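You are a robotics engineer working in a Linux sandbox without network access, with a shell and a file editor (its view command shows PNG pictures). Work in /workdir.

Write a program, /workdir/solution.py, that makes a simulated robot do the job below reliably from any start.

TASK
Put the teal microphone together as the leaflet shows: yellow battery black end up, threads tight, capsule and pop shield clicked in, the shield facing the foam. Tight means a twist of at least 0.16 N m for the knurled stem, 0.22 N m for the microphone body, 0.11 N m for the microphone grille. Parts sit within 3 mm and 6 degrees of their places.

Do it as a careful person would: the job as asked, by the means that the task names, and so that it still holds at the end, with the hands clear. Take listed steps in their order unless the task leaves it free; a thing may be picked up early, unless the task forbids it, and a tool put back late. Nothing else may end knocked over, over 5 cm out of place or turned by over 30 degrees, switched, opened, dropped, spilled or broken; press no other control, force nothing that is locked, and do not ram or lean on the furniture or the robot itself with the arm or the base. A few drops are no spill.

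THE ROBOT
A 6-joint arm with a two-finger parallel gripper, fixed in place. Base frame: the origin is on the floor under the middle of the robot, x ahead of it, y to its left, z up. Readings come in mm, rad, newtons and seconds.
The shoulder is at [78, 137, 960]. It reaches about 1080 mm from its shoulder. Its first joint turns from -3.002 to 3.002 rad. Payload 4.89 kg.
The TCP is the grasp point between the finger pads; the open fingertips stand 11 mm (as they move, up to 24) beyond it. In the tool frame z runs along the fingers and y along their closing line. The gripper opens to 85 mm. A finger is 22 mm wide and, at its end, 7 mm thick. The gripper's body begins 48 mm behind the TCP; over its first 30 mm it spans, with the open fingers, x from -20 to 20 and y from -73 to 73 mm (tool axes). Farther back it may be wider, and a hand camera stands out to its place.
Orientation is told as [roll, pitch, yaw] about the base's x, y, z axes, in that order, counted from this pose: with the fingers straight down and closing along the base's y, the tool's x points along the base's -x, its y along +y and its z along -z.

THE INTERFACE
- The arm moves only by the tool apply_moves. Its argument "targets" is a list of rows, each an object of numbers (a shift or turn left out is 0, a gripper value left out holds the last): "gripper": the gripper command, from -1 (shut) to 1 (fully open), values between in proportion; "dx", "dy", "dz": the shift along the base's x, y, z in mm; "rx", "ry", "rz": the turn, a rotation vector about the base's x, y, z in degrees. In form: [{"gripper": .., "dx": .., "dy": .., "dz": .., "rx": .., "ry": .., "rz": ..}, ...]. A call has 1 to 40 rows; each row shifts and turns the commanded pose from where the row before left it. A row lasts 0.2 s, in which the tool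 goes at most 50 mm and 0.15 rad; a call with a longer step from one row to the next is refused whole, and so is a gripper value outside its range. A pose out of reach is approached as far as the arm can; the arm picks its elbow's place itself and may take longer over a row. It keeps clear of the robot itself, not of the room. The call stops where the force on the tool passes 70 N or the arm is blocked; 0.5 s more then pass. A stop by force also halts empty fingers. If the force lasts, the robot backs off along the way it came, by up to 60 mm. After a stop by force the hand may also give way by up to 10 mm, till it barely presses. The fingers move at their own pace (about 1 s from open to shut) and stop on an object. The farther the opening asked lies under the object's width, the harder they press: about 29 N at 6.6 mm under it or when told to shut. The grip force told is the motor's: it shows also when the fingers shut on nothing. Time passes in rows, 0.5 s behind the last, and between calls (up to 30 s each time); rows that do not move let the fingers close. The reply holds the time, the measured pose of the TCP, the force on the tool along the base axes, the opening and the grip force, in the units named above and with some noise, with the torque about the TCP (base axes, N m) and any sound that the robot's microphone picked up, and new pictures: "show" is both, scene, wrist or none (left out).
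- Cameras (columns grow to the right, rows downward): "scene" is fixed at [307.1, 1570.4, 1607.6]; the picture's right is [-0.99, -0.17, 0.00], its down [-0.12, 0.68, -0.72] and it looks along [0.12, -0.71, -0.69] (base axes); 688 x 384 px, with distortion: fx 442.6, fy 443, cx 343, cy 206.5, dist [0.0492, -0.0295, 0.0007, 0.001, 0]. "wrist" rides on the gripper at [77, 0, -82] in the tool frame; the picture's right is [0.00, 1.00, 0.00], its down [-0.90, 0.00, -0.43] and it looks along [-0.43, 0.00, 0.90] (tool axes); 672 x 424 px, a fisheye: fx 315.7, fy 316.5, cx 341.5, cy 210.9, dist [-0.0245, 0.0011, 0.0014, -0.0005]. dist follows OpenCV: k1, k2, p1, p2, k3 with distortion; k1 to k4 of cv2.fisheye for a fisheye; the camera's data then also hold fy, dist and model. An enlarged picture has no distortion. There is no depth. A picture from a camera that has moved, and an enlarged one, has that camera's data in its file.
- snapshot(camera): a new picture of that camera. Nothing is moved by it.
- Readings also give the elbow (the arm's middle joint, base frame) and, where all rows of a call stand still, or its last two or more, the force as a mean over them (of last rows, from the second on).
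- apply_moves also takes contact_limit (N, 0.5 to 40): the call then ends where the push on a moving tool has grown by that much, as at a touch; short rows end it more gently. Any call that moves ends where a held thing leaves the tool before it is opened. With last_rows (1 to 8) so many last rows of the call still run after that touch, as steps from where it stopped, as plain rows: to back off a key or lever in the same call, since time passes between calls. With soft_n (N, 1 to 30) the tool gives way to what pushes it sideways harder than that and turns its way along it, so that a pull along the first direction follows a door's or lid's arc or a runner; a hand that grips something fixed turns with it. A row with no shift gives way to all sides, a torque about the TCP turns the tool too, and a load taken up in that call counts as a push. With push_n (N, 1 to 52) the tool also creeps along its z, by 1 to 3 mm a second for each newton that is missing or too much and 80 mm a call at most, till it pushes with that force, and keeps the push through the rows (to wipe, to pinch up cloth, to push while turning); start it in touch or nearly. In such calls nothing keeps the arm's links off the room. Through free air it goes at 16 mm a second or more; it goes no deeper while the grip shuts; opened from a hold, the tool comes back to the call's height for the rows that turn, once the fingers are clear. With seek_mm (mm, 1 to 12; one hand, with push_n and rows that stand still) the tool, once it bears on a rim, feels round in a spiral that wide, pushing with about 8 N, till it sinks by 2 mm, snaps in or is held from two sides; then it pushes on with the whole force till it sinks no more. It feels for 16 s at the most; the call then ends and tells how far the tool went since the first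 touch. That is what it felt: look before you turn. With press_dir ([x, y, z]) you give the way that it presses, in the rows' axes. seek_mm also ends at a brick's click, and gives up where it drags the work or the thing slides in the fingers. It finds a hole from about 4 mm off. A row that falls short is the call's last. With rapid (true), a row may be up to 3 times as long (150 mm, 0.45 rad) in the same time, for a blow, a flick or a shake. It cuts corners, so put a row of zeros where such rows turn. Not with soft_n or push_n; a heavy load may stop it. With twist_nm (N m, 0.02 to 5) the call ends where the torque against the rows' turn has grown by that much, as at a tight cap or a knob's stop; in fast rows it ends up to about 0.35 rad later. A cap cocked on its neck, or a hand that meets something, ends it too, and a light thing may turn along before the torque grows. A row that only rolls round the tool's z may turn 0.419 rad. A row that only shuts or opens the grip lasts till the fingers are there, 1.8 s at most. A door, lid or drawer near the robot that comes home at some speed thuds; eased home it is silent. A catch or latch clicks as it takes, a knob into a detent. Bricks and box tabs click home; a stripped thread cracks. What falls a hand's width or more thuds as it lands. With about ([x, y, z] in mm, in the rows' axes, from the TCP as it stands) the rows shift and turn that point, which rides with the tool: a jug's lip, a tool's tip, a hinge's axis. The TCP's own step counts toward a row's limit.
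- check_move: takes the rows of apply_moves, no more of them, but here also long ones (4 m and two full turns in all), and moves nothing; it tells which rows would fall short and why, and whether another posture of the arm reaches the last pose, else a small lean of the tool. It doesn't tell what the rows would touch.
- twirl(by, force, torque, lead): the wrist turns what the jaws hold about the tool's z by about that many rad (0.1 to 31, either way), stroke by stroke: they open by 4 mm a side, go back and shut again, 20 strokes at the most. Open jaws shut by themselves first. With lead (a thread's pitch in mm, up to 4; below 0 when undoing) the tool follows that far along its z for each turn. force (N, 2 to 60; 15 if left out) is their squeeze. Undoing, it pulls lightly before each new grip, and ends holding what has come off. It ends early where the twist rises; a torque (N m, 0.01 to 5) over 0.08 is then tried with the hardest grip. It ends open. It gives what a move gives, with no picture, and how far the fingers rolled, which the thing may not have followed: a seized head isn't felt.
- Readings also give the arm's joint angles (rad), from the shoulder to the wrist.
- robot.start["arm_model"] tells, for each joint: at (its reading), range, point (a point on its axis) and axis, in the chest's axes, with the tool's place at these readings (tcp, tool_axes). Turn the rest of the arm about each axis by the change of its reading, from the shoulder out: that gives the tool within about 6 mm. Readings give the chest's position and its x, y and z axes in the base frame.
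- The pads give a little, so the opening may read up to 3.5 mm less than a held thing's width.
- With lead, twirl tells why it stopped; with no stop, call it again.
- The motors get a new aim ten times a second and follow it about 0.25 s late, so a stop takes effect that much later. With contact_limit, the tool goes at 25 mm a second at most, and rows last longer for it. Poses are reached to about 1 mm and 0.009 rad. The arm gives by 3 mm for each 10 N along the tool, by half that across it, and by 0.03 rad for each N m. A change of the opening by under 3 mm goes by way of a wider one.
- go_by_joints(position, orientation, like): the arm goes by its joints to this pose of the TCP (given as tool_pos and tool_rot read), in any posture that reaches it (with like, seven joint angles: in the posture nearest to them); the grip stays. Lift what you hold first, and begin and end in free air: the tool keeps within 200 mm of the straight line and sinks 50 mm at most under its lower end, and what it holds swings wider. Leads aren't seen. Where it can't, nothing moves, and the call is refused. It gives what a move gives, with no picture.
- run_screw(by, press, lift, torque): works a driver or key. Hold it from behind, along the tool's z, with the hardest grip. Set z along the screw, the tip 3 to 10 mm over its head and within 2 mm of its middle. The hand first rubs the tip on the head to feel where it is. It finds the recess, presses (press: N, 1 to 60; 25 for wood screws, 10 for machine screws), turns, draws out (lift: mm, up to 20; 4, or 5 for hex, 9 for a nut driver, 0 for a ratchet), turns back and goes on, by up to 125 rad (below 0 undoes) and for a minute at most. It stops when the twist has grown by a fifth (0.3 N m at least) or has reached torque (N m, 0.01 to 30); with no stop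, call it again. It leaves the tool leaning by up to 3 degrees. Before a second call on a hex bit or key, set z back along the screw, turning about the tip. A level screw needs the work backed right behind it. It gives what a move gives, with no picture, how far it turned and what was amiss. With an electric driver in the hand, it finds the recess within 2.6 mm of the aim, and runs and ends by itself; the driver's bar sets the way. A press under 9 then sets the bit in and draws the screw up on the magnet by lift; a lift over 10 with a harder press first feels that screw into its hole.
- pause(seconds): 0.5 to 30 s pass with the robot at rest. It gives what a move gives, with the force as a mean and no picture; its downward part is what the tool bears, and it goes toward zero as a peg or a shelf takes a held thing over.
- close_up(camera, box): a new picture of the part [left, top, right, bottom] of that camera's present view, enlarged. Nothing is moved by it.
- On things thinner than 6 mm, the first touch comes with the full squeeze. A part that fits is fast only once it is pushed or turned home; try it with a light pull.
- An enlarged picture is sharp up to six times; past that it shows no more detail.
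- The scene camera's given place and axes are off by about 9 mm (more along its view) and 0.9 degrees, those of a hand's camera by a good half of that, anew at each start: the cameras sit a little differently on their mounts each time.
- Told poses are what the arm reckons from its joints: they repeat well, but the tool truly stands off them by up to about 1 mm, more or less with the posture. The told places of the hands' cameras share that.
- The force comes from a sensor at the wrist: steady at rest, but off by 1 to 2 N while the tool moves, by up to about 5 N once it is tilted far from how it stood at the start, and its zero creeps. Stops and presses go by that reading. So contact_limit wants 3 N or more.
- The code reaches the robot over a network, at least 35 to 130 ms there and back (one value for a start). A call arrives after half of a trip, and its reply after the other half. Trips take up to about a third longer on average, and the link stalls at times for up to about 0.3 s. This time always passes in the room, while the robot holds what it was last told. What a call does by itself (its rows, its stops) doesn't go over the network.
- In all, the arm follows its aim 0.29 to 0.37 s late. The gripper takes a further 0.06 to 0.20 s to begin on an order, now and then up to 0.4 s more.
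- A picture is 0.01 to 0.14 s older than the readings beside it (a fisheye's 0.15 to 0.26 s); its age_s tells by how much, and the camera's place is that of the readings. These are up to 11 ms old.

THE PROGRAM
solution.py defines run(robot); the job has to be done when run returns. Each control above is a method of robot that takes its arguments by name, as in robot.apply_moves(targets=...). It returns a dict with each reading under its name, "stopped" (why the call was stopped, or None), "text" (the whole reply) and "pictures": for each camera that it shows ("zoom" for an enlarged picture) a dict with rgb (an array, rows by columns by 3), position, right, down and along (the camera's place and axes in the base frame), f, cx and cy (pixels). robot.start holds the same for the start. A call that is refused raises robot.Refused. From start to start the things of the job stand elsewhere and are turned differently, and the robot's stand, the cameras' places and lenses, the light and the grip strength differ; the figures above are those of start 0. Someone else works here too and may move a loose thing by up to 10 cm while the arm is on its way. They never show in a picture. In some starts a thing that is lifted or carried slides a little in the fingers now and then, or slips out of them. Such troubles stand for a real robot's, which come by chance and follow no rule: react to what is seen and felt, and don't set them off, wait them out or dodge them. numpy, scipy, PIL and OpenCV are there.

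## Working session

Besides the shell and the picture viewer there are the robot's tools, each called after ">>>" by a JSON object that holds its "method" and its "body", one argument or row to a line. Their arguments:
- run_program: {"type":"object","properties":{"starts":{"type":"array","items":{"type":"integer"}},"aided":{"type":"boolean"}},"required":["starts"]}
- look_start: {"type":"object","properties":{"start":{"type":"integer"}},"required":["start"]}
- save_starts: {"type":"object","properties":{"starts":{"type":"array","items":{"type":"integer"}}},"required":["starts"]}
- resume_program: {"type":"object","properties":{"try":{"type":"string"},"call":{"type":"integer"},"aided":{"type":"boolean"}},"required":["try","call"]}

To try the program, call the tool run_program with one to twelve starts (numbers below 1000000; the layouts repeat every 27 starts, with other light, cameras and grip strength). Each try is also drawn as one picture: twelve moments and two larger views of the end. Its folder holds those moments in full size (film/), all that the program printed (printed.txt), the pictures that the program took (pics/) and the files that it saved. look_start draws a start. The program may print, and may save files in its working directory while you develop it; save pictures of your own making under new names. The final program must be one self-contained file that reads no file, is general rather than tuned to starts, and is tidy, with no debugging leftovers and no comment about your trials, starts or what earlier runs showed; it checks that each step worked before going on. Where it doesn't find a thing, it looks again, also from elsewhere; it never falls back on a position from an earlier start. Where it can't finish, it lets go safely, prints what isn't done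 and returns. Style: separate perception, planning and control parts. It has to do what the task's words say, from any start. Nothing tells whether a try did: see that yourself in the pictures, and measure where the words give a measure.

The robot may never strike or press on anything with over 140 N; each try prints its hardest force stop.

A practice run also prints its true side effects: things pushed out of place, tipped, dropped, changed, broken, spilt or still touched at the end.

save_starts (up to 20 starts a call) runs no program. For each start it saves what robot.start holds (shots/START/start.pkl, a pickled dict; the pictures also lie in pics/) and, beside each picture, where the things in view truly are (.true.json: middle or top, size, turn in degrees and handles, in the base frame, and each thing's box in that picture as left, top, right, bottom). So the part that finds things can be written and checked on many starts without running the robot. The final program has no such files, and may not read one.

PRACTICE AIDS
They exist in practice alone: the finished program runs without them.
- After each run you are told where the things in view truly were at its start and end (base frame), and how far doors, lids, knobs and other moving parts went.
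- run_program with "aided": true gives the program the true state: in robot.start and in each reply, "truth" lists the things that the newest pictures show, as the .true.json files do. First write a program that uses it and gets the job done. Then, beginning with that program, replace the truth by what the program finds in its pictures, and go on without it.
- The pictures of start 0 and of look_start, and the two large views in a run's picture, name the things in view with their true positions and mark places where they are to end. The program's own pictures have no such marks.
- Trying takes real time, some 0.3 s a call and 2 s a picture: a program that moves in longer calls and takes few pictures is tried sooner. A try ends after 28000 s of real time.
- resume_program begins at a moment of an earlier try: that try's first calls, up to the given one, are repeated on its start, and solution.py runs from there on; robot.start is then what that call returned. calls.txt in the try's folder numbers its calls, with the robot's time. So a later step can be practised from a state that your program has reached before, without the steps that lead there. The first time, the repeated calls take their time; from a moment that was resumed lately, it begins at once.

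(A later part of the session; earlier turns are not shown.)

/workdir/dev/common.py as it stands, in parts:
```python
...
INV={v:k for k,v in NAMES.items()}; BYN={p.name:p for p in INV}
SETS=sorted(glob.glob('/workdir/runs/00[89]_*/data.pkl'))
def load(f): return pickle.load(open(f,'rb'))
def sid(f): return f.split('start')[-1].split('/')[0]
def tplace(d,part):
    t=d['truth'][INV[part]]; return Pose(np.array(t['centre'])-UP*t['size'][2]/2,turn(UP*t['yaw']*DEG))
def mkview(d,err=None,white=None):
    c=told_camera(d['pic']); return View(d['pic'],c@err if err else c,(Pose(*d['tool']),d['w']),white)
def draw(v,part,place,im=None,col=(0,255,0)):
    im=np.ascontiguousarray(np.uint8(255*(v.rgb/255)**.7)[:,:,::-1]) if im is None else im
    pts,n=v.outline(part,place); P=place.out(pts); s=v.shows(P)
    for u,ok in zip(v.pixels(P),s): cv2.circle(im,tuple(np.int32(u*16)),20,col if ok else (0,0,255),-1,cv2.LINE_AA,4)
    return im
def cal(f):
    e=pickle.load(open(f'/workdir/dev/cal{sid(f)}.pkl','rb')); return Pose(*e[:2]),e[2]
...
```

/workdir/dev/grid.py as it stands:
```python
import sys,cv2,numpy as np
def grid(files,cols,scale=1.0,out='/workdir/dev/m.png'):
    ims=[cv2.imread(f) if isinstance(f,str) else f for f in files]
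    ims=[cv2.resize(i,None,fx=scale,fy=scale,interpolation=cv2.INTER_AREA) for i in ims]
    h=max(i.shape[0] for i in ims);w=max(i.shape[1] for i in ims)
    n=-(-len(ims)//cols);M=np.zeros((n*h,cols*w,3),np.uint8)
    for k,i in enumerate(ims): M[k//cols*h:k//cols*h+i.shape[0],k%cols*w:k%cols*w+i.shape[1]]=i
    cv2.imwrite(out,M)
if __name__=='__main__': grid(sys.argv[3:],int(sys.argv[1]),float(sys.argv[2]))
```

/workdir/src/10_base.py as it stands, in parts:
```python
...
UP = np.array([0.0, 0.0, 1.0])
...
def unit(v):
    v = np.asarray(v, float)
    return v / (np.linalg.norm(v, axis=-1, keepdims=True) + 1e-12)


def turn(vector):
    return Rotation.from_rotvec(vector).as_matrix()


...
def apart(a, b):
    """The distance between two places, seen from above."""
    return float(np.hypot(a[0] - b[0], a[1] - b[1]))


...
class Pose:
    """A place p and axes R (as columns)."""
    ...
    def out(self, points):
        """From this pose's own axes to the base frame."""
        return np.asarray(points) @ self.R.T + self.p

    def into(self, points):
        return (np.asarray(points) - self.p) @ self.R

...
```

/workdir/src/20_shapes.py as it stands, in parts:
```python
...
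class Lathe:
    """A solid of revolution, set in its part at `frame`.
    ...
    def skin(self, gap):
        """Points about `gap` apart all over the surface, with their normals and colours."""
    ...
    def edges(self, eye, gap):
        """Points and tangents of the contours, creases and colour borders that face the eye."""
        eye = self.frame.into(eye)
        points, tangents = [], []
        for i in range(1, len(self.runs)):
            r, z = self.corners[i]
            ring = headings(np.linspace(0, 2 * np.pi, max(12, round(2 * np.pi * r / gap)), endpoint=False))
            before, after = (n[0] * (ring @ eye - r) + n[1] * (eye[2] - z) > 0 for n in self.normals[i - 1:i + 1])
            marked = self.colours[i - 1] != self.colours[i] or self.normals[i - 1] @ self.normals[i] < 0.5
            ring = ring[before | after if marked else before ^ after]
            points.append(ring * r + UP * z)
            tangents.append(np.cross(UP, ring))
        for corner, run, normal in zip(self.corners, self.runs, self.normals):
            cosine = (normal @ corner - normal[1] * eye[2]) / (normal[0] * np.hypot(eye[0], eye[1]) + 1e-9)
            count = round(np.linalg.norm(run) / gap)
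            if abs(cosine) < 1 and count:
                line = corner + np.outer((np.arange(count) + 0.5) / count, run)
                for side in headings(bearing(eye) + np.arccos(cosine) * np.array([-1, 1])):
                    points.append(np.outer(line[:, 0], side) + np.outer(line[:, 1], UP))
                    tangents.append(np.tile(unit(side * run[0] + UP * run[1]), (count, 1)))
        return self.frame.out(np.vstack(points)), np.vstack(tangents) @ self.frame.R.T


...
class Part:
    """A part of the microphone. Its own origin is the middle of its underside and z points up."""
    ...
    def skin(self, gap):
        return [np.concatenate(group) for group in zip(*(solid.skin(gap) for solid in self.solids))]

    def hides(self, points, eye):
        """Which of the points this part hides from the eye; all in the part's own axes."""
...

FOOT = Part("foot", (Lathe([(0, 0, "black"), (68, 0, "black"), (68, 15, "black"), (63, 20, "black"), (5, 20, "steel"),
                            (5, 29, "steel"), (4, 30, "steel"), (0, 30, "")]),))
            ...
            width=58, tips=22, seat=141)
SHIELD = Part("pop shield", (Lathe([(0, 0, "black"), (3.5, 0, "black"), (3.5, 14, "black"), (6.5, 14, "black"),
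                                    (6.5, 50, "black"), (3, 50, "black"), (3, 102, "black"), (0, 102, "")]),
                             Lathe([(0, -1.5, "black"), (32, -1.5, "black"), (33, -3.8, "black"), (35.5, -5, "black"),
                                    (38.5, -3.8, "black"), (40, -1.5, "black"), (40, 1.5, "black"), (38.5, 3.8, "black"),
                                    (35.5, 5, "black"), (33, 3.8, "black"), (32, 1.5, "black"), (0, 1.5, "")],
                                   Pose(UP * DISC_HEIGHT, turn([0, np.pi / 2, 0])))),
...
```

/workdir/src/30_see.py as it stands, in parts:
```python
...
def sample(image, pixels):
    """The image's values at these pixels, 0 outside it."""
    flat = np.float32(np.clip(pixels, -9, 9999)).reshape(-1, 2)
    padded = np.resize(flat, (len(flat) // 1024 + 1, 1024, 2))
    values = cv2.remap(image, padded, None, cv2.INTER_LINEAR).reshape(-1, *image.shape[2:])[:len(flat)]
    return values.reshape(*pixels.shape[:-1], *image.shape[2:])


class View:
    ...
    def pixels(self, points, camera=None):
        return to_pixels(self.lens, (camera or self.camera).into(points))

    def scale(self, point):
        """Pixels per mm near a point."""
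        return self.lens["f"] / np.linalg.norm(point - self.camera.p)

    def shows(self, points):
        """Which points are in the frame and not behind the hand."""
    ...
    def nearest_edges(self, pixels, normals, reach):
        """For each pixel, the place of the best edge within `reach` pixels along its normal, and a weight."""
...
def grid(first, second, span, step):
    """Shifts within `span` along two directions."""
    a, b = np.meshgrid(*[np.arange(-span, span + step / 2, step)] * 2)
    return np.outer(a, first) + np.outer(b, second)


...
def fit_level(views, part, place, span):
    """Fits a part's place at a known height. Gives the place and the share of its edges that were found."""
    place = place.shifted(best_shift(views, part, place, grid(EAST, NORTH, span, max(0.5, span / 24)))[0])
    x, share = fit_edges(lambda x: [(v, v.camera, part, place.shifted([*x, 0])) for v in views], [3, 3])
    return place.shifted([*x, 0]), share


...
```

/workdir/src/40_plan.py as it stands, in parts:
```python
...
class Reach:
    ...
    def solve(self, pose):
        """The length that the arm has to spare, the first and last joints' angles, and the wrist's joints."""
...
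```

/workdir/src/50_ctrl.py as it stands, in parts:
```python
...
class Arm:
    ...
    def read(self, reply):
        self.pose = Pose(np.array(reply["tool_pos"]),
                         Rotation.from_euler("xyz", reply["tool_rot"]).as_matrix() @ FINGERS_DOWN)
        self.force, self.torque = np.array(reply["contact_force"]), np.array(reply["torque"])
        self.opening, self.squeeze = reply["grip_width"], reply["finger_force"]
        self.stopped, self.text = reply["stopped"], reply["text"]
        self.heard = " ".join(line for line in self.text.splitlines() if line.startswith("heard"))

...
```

View /workdir/dev/m.png

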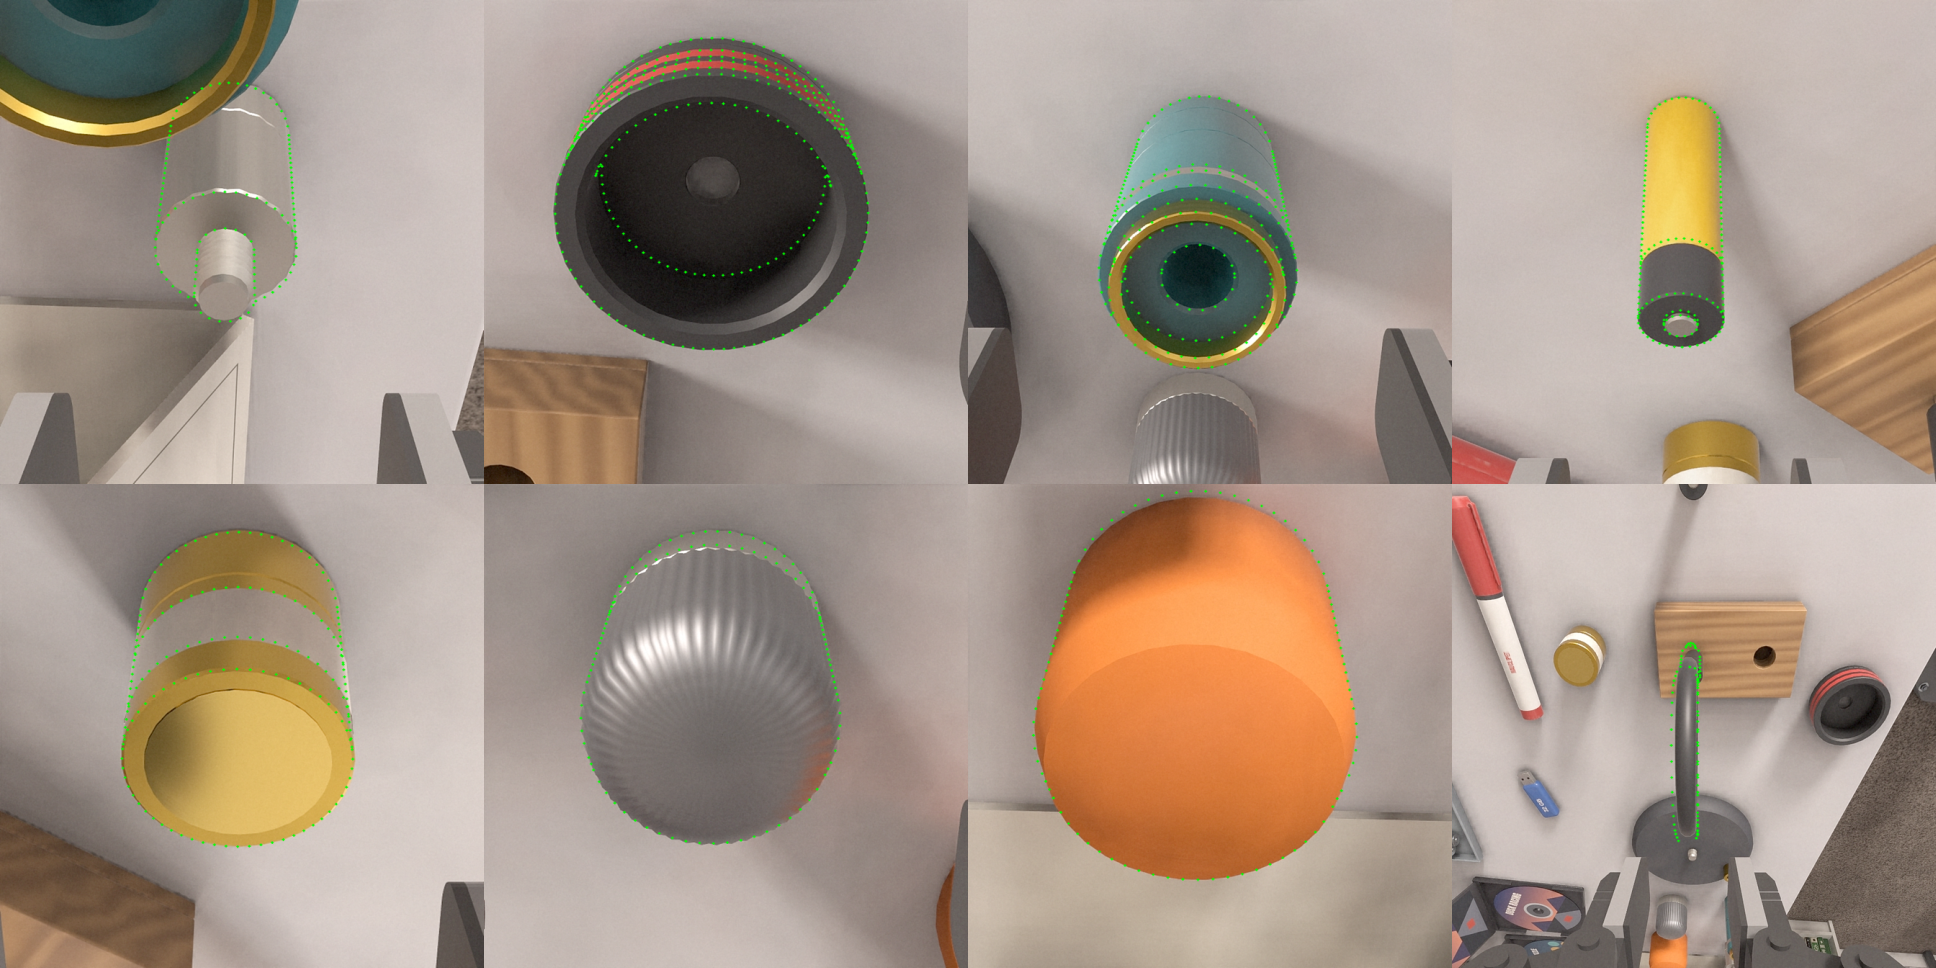

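```bash
cd /workdir/dev; sed -i 's/self.normals\[i - 1\] @ self.normals\[i\] < 0.5/self.normals[i - 1] @ self.normals[i] < 0.8/' ../src/20_shapes.py; cat > t_prof.py <<'E'
from common import *
import gc
# outlines with symbolic parameters
SP={
'foot':("[(0,0,'black'),(a,0,'black'),(R,b,'black'),(R,c,'black'),(d,20,'black'),(e,20,'steel'),(e,g,'steel'),(h,i,'steel'),(0,i,'')]",dict(a=66,R=68,b=4,c=15,d=63,e=4.9,g=29,h=4,i=30)),
'knurled stem':("[(0,0,'steel'),(a,0,'steel'),(R,b,'steel'),(e,b,'steel'),(e,g,'steel'),(h,i,'steel'),(0,i,'')]",dict(a=12.4,R=12.4,b=40,e=4.9,g=53,h=4,i=54)),
'shock mount':("[(5.8,0,'black'),(q,0,'black'),(R,a,'red'),(R,b,'black'),(R,c,'red'),(R,d,'black'),(p,H,'black'),(e,H,'black'),(g,h,'black'),(g,4,'black'),(i,4,'grey'),(i,0,'')]",dict(q=29,p=29,R=29,a=8,b=12,c=14.5,d=18.5,H=22,e=25,g=23,h=20,i=5.8)),
'body':("[(0,0,'teal'),(q,0,'teal'),(R,a,'steel'),(R,b,'teal'),(p,c,'teal'),(d,c,'gold'),(d,H,'gold'),(e,H,'gold'),(e,g,'teal'),(h,g,'teal'),(i,j,'black'),(i,30,'black'),(0,30,'')]",dict(q=21,p=21,R=21,a=62,b=66,c=75,d=18,H=82,e=15.5,g=75,h=8.7,i=7.6,j=74)),
'battery':("[(0,0,'gold'),(q,0,'gold'),(R,a,'black'),(p,b,'black'),(c,b,'steel'),(c,H,'steel'),(0,H,'')]",dict(q=7,R=7,p=7,a=38.5,b=49,c=2.7,H=50)),
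'capsule':("[(0,0,'gold'),(q,0,'gold'),(R,a,'white'),(R,b,'gold'),(p,H,'gold'),(c,H,'gold'),(c,H-.5,'gold'),(0,H-.5,'')]",dict(q=15,R=15,p=15,a=15,b=27,H=34,c=12)),
'grille':("[(0,0,'steel'),(q,0,'steel'),(R,a,'grey'),(p,38,'grey'),(b,43,'grey'),(c,47,'grey'),(12,d,'grey'),(0,50,'')]",dict(q=21,R=21,p=21,a=10,b=20,c=17,d=49)),
'foam cover':("[(0,0,'orange'),(a,0,'orange'),(R,8,'orange'),(p,b,'orange'),(c,d,'orange'),(0,58,'')]",dict(a=27.5,R=29,p=29,b=47,c=25.5,d=56)),
}
def outline(n,v): return eval(SP[n][0],dict(v))
val={n:dict(SP[n][1]) for n in SP}
idx={}; 
def I(k,n=1):
    if k not in idx: idx[k]=np.arange(n)+sum(len(v) for v in idx.values())
    return idx[k]
obs=[]; cams={}; pos={}; tru={}; dz={}
for f in SETS:
    D,st=load(f); s=sid(f); err,fp=cal(f); cams[s]=np.r_[err.p,Rotation.from_matrix(err.R).as_rotvec()*300]; dz[s]=0.
    for n in SP:
        L=[d for d in D if d['tag']=='calib'] if n=='foot' else [[d for d in D if d['tag']==t+' '+n][-1] for t in('hover','near')]
        P=tplace(L[-1],BYN[n]).p*[1,1,0]+760*UP
        L=[d for d in L if apart(tplace(d,BYN[n]).p,P)<1.5]
        tru[s,n]=P; pos[s,n]=fit_level([mkview(d,err) for d in L],BYN[n],Pose(P),3)[0].p[:2]
        for d in L:
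            v=mkview(d); v.rgb=v.tone=v.grain=None; v.slopes=v.slopes.astype(np.float16); obs.append((s,n,v,v.camera))
    del D,st; gc.collect()
for s in cams: I(('c',s),6); I(('z',s))
for k in pos: I(k,2)
for n in val: I(n,len(val[n]))
N=sum(len(v) for v in idx.values())
for it,reach in enumerate([1.5,1.2,1,.8,.6,.6,.5]):
    H=np.zeros((N,N)); g=np.zeros(N); stats={}
    parts={n:Part(n,(Lathe(outline(n,val[n])),)) for n in val}
    for s,n,v,told in obs:
        keys=list(val[n]); x0=np.r_[cams[s],dz[s],pos[s,n],[val[n][k] for k in keys]]
        cam=lambda x: told@Pose(x[:3],turn(x[3:6]/300)); pl=lambda x: Pose(np.array([x[7],x[8],760+x[6]]))
        v.camera=cam(x0); pts,nr=v.outline(parts[n],pl(x0)); ok=v.shows(pl(x0).out(pts)); pts,nr=pts[ok],nr[ok]
        L=parts[n].solids[0]; rz=np.c_[np.hypot(pts[:,0],pts[:,1]),pts[:,2]]
        t=np.clip(((rz[:,None]-L.corners[:-1])*L.runs).sum(2)/(L.runs**2).sum(1),0,1); seg=np.linalg.norm(L.corners[:-1]+t[...,None]*L.runs-rz[:,None],axis=2).argmin(1); t=t[np.arange(len(t)),seg]; dirs=unit(pts*[1,1,0])
        sc=v.scale(pl(x0).p+UP*parts[n].height/2); s16=v.slopes; v.slopes=s16.astype(np.float32)
        found,merit=v.nearest_edges(v.pixels(pl(x0).out(pts)),nr,max(1.5,reach*sc)); v.slopes=s16
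        def res(x):
            C=np.array([r[:2] for r in outline(n,dict(zip(keys,x[9:])))],float); q=C[seg]*(1-t[:,None])+C[seg+1]*t[:,None]
            return ((v.pixels(pl(x).out(dirs*q[:,:1]+UP*q[:,1:]),cam(x))-found)*nr).sum(1)/sc
        r=res(x0); J=np.array([(res(x0+e)-r)/1e-3 for e in 1e-3*np.eye(len(x0))]).T; w=merit/(1+(r/(reach*.3))**2)/.25**2
        ii=np.r_[I(('c',s)),I(('z',s)),I((s,n)),I(n)]; H[np.ix_(ii,ii)]+=J.T@(J*w[:,None]); g[ii]+=J.T@(w*r); stats.setdefault(n,[]).append(np.median(np.abs(r)))
    def prior(k,cur,mean,sig): i=I(k); H[i,i]+=1/sig**2; g[i]+=(np.array(cur)-mean)/sig**2
    for s in cams: prior(('c',s),cams[s],0,4.); prior(('z',s),[dz[s]],0,.3)
    for k in pos: prior(k,pos[k],tru[k][:2],.7)
    for n in val: prior(n,list(val[n].values()),np.array(list(SP[n][1].values())),.5)
    d=-np.linalg.solve(H,g)
    for s in cams: cams[s]=cams[s]+d[I(('c',s))]; dz[s]+=d[I(('z',s))][0]
    for k in pos: pos[k]=pos[k]+d[I(k)]
    for n in val: val[n]=dict(zip(val[n],np.array(list(val[n].values()))+d[I(n)]))
for n in val: print(n,np.mean(stats[n]).round(3),[(round(float(a),1),round(float(b),1)) for a,b,c in outline(n,val[n])])
for s in cams: print(s,cams[s].round(1),round(dz[s],2),np.abs([pos[s,n]-tru[s,n][:2] for n in val]).max().round(2)); pickle.dump((cams[s][:3],turn(cams[s][3:]/300),np.r_[pos[s,'foot'],760+dz[s]]),open(f'/workdir/dev/cal{s}.pkl','wb'))
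pickle.dump((pos,dz),open('pos.pkl','wb'))
E
time python3 t_prof.py
```

```text
foot 0.119 [(0.0, 0.0), (66.0, 0.0), (67.9, 2.1), (67.9, 13.7), (62.9, 20.0), (4.1, 20.0), (4.1, 28.8), (4.0, 30.0), (0.0, 30.0)]
knurled stem 0.158 [(0.0, 0.0), (12.5, 0.0), (12.3, 40.0), (4.7, 40.0), (4.7, 53.1), (4.2, 53.7), (0.0, 53.7)]
shock mount 0.11 [(5.8, 0.0), (28.9, 0.0), (28.9, 7.6), (28.9, 11.9), (28.9, 14.7), (28.9, 19.0), (28.8, 22.0), (24.9, 22.0), (23.3, 20.5), (23.3, 4.0), (5.5, 4.0), (5.5, 0.0)]
body 0.144 [(0.0, 0.0), (20.9, 0.0), (20.9, 63.7), (20.9, 67.8), (20.8, 75.4), (18.0, 75.4), (18.0, 81.5), (15.3, 81.5), (15.3, 75.4), (8.5, 75.4), (7.6, 74.1), (7.6, 30.0), (0.0, 30.0)]
battery 0.111 [(0.0, 0.0), (7.1, 0.0), (7.0, 37.8), (7.0, 48.5), (2.7, 48.5), (2.7, 49.5), (0.0, 49.5)]
capsule 0.129 [(0.0, 0.0), (14.9, 0.0), (15.0, 15.7), (15.0, 27.9), (14.7, 34.5), (12.0, 34.5), (12.0, 34.0), (0.0, 34.0)]
grille 0.131 [(0.0, 0.0), (21.0, 0.0), (21.0, 11.9), (21.0, 38.0), (19.9, 43.0), (17.2, 47.0), (12.0, 49.0), (0.0, 50.0)]
foam cover 0.135 [(0.0, 0.0), (28.3, 0.0), (29.0, 8.0), (28.8, 44.9), (25.8, 53.5), (0.0, 58.0)]
1 [ 2.5  6.4 -1.7 -1.6 -1.4 -0.5] 0.76 1.21
11 [-0.7  2.4  9.1 -2.8  0.4 -1.7] 0.25 0.85
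0 [ 2.   0.4  2.8 -1.6 -0.4 -1.8] -0.04 1.14
13 [-2.7  0.4  4.1  1.1 -0.3  0.1] -1.22 0.8
2 [ 0.7 -2.9 -0.7  4.2 -1.3  0.2] -0.59 1.14
4 [ 0.5 -1.2  8.5 -1.2 -0.1  0.2] -0.32 0.74
6 [-0.4 -2.7  1.6  0.6 -0.6 -3.2] 0.03 1.11
9 [-4.2  3.7  4.9 -0.5 -1.   1.4] 0.21 0.73
real	0m40.784s
user	0m36.920s
sys	0m2.601s
```

```bash
cd /workdir/dev; python3 - <<'E'
import re
s=open('../src/20_shapes.py').read()
a=s.index('FOOT = Part('); b=s.index('SHIELD = Part(')
s=s[:a]+'''FOOT = Part("foot", (Lathe([(0, 0, "black"), (66, 0, "black"), (67.9, 2, "black"), (67.9, 13.8, "black"),
                            (62.9, 20, "black"), (4.6, 20, "steel"), (4.6, 29, "steel"), (4, 30, "steel"),
                            (0, 30, "")]),))
SOCKET = Part("socket", (Lathe([(0, 0, "gold"), (8.3, 0, "gold"), (8.3, 16, "gold"), (5, 16, "gold"), (3.8, 14.8, "black"),
                                (3.8, 2, "black"), (0, 2, "")]),), seat=20)
STEM = Part("knurled stem", (Lathe([(0, 0, "steel"), (12.4, 0, "steel"), (12.4, 40, "steel"), (4.7, 40, "steel"),
                                    (4.7, 53.1, "steel"), (4.1, 53.8, "steel"), (0, 53.8, "")]),),
            width=25, tips=14, seat=20, thread=4.5, twist=0.16)
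MOUNT = Part("shock mount", (Lathe([(5.5, 0, "black"), (28.9, 0, "black"), (28.9, 7.6, "red"), (28.9, 11.9, "black"),
                                    (28.9, 14.7, "red"), (28.9, 19, "black"), (28.9, 22, "black"), (24.9, 22, "black"),
                                    (23.3, 20.5, "black"), (23.3, 4, "black"), (5.5, 4, "black"), (5.5, 0, "")]),),
             width=58, tips=4, seat=60)
BODY = Part("body", (Lathe([(0, 0, "teal"), (20.9, 0, "teal"), (20.9, 63.7, "steel"), (20.9, 67.8, "teal"),
                            (20.9, 75.4, "teal"), (18, 75.4, "gold"), (18, 81.6, "gold"), (15.3, 81.6, "gold"),
                            (15.3, 75.4, "teal"), (8.5, 75.4, "teal"), (7.6, 74.1, "black"), (7.6, 30, "black"),
                            (0, 30, "")]),),
            width=42, tips=38, seat=64, thread=4.5, twist=0.22)
BATTERY = Part("battery", (Lathe([(0, 0, "gold"), (7, 0, "gold"), (7, 37.8, "black"), (7, 48.5, "black"),
                                  (2.7, 48.5, "steel"), (2.7, 49.6, "steel"), (0, 49.6, "")]),),
               width=14, tips=30, seat=94)
CAPSULE = Part("capsule", (Lathe([(0, 0, "gold"), (14.9, 0, "gold"), (15, 15.7, "white"), (15, 27.9, "gold"),
                                  (14.8, 34.4, "gold"), (12, 34.4, "gold"), (12, 34, "gold"), (0, 34, "")]),),
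               width=30, tips=12, seat=139)
GRILLE = Part("grille", (Lathe([(0, 0, "steel"), (21, 0, "steel"), (21, 11.9, "grey"), (21, 38, "grey"),
                                (19.9, 43, "grey"), (17.2, 47, "grey"), (12, 49, "grey"), (0, 50, "")]),),
              width=42, tips=14, seat=139, thread=3.0, twist=0.11)
FOAM = Part("foam cover", (Lathe([(0, 0, "orange"), (28.3, 0, "orange"), (29, 8, "orange"), (28.8, 45, "orange"),
                                  (25.8, 53.5, "orange"), (0, 58, "")]),),
            width=58, tips=22, seat=141)
'''+s[b:]
open('../src/20_shapes.py','w').write(s)
E
cat > t_sh.py <<'E'
from common import *
ims=[]
for k in (0,1,3):
    f=SETS[k]; D,st=load(f); err,fp=cal(f)
    d=[d for d in D if d['tag']=='held pop shield'][-1]; v=mkview(d,err); t=d['truth']['pop shield']
    c=np.array(t['centre']); u=v.pixels(c-UP*60).astype(int); im=np.uint8(255*(v.rgb/255)**.6)[:,:,::-1]
    ims.append(cv2.resize(im[max(0,u[1]-70):u[1]+70,u[0]-70:u[0]+70],(500,500),interpolation=cv2.INTER_CUBIC))
    if k==1:
        for n in ('knurled stem','battery','shock mount'):
            d=[d for d in D if d['tag']=='held '+n][-1]; v=mkview(d,err); P=tplace(d,BYN[n]); ims.append(cv2.resize(draw(v,BYN[n],P),(500,500),interpolation=cv2.INTER_AREA))
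montage(ims,6,.66)
E
python3 t_sh.py
```

```text
(no output)
```

View /workdir/dev/m.png

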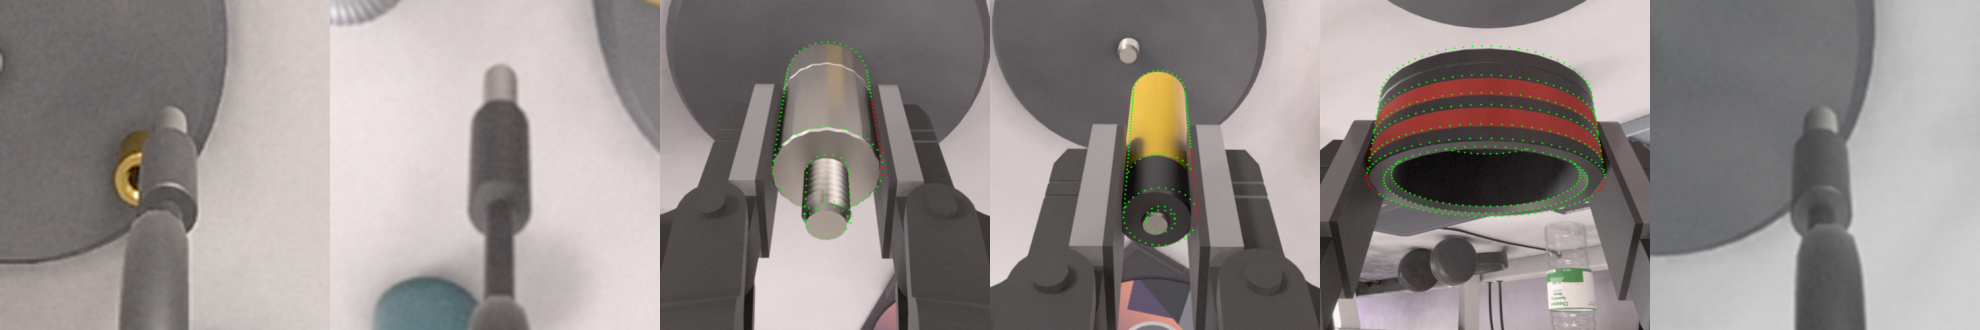

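```bash
cd /workdir/dev; cat > t_col.py <<'E'
from common import *
S={}; ims=[]
for f in SETS:
    D,st=load(f); err,fp=cal(f)
    for k,d in enumerate([d for d in D if d['tag'] in('survey','scene')]):
        if d['tag']=='scene': continue
        v=mkview(d,err)
        if sid(f) in('1','13') and k in(3,5): ims.append(v.rgb[:,:,::-1].astype(np.uint8))
        if k==3: print(sid(f),v.white.round(),round(v.floor,3),end='; ')
        for p in INV:
            if p is SHIELD: continue
            P=tplace(d,p); pts,n,c=p.skin(3); eye=P.into(v.camera.p)
            ok=((unit(eye-pts)*n).sum(1)>.35)&~p.hides(pts,eye)&v.shows(P.out(pts))
            col=sample(v.rgb,v.pixels(P.out(pts[ok])))/v.white
            for cc in set(c[ok]): S.setdefault((str(cc),p.name),[]).append(col[c[ok]==cc])
        g=grid(EAST,NORTH,150,20)+fp; S.setdefault(('desk',''),[]).append((sample(v.rgb,v.pixels(g))/v.white)[v.shows(g)])
print()
for k in sorted(S):
    c=np.vstack(S[k]); m=c.sum(1)+.15
    F=[c.mean(1),(c[:,0]-c[:,1])/m,(c[:,:2].mean(1)-c[:,2])/m]
    print(k,len(c),*[np.percentile(x,[10,50,90]).round(2) for x in F])
montage(ims,2,1)
E
python3 t_col.py
```

```text
1 [175. 162. 155.] 0.018; 11 [188. 174. 173.] 0.017; 0 [177. 173. 169.] 0.012; 13 [163. 163. 163.] 0.012; 2 [164. 163. 164.] 0.012; 4 [156. 152. 155.] 0.017; 6 [183. 173. 163.] 0.016; 9 [163. 155. 153.] 0.022; 
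('black', 'battery') 1195 [0.25 0.38 0.65] [-0.    0.01  0.05] [-0.    0.01  0.11]
('black', 'body') 1129 [0.04 0.09 0.25] [-0.23 -0.16 -0.06] [-0.15 -0.1   0.  ]
('black', 'foot') 74059 [0.31 0.37 0.43] [-0.01 -0.    0.  ] [-0.02 -0.01 -0.  ]
('black', 'shock mount') 15847 [0.07 0.19 0.41] [-0.01  0.    0.08] [-0.01  0.    0.05]
('desk', '') 11489 [0.37 0.89 1.06] [-0.    0.    0.01] [-0.01 -0.    0.01]
('gold', 'battery') 1522 [0.44 0.53 0.7 ] [0.03 0.08 0.11] [0.07 0.21 0.28]
('gold', 'body') 2881 [0.28 0.47 0.71] [0.   0.04 0.07] [0.09 0.15 0.22]
('gold', 'capsule') 5467 [0.44 0.59 0.82] [0.04 0.07 0.09] [0.09 0.22 0.24]
('grey', 'grille') 10451 [0.41 0.51 0.75] [-0.01 -0.    0.01] [-0.01 -0.    0.01]
('orange', 'foam cover') 22734 [0.43 0.61 0.73] [0.21 0.28 0.3 ] [0.21 0.3  0.32]
('red', 'shock mount') 1267 [0.21 0.29 0.35] [0.19 0.26 0.31] [0.1  0.13 0.16]
('steel', 'battery') 172 [0.4  0.6  0.91] [-0.    0.    0.01] [0.   0.01 0.02]
('steel', 'body') 461 [0.54 0.6  0.72] [-0.12 -0.07 -0.03] [-0.07 -0.04 -0.01]
('steel', 'foot') 614 [0.45 0.7  1.01] [-0.    0.    0.01] [0.   0.01 0.02]
('steel', 'grille') 1036 [0.46 0.56 0.66] [-0.    0.    0.01] [0.   0.01 0.02]
('steel', 'knurled stem') 5498 [0.54 0.66 0.92] [-0.    0.    0.01] [0.01 0.02 0.03]
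('teal', 'body') 11072 [0.28 0.45 0.63] [-0.17 -0.12 -0.02] [-0.11 -0.08  0.04]
('white', 'capsule') 1073 [0.55 0.69 0.85] [0.01 0.02 0.05] [0.03 0.05 0.11]
```

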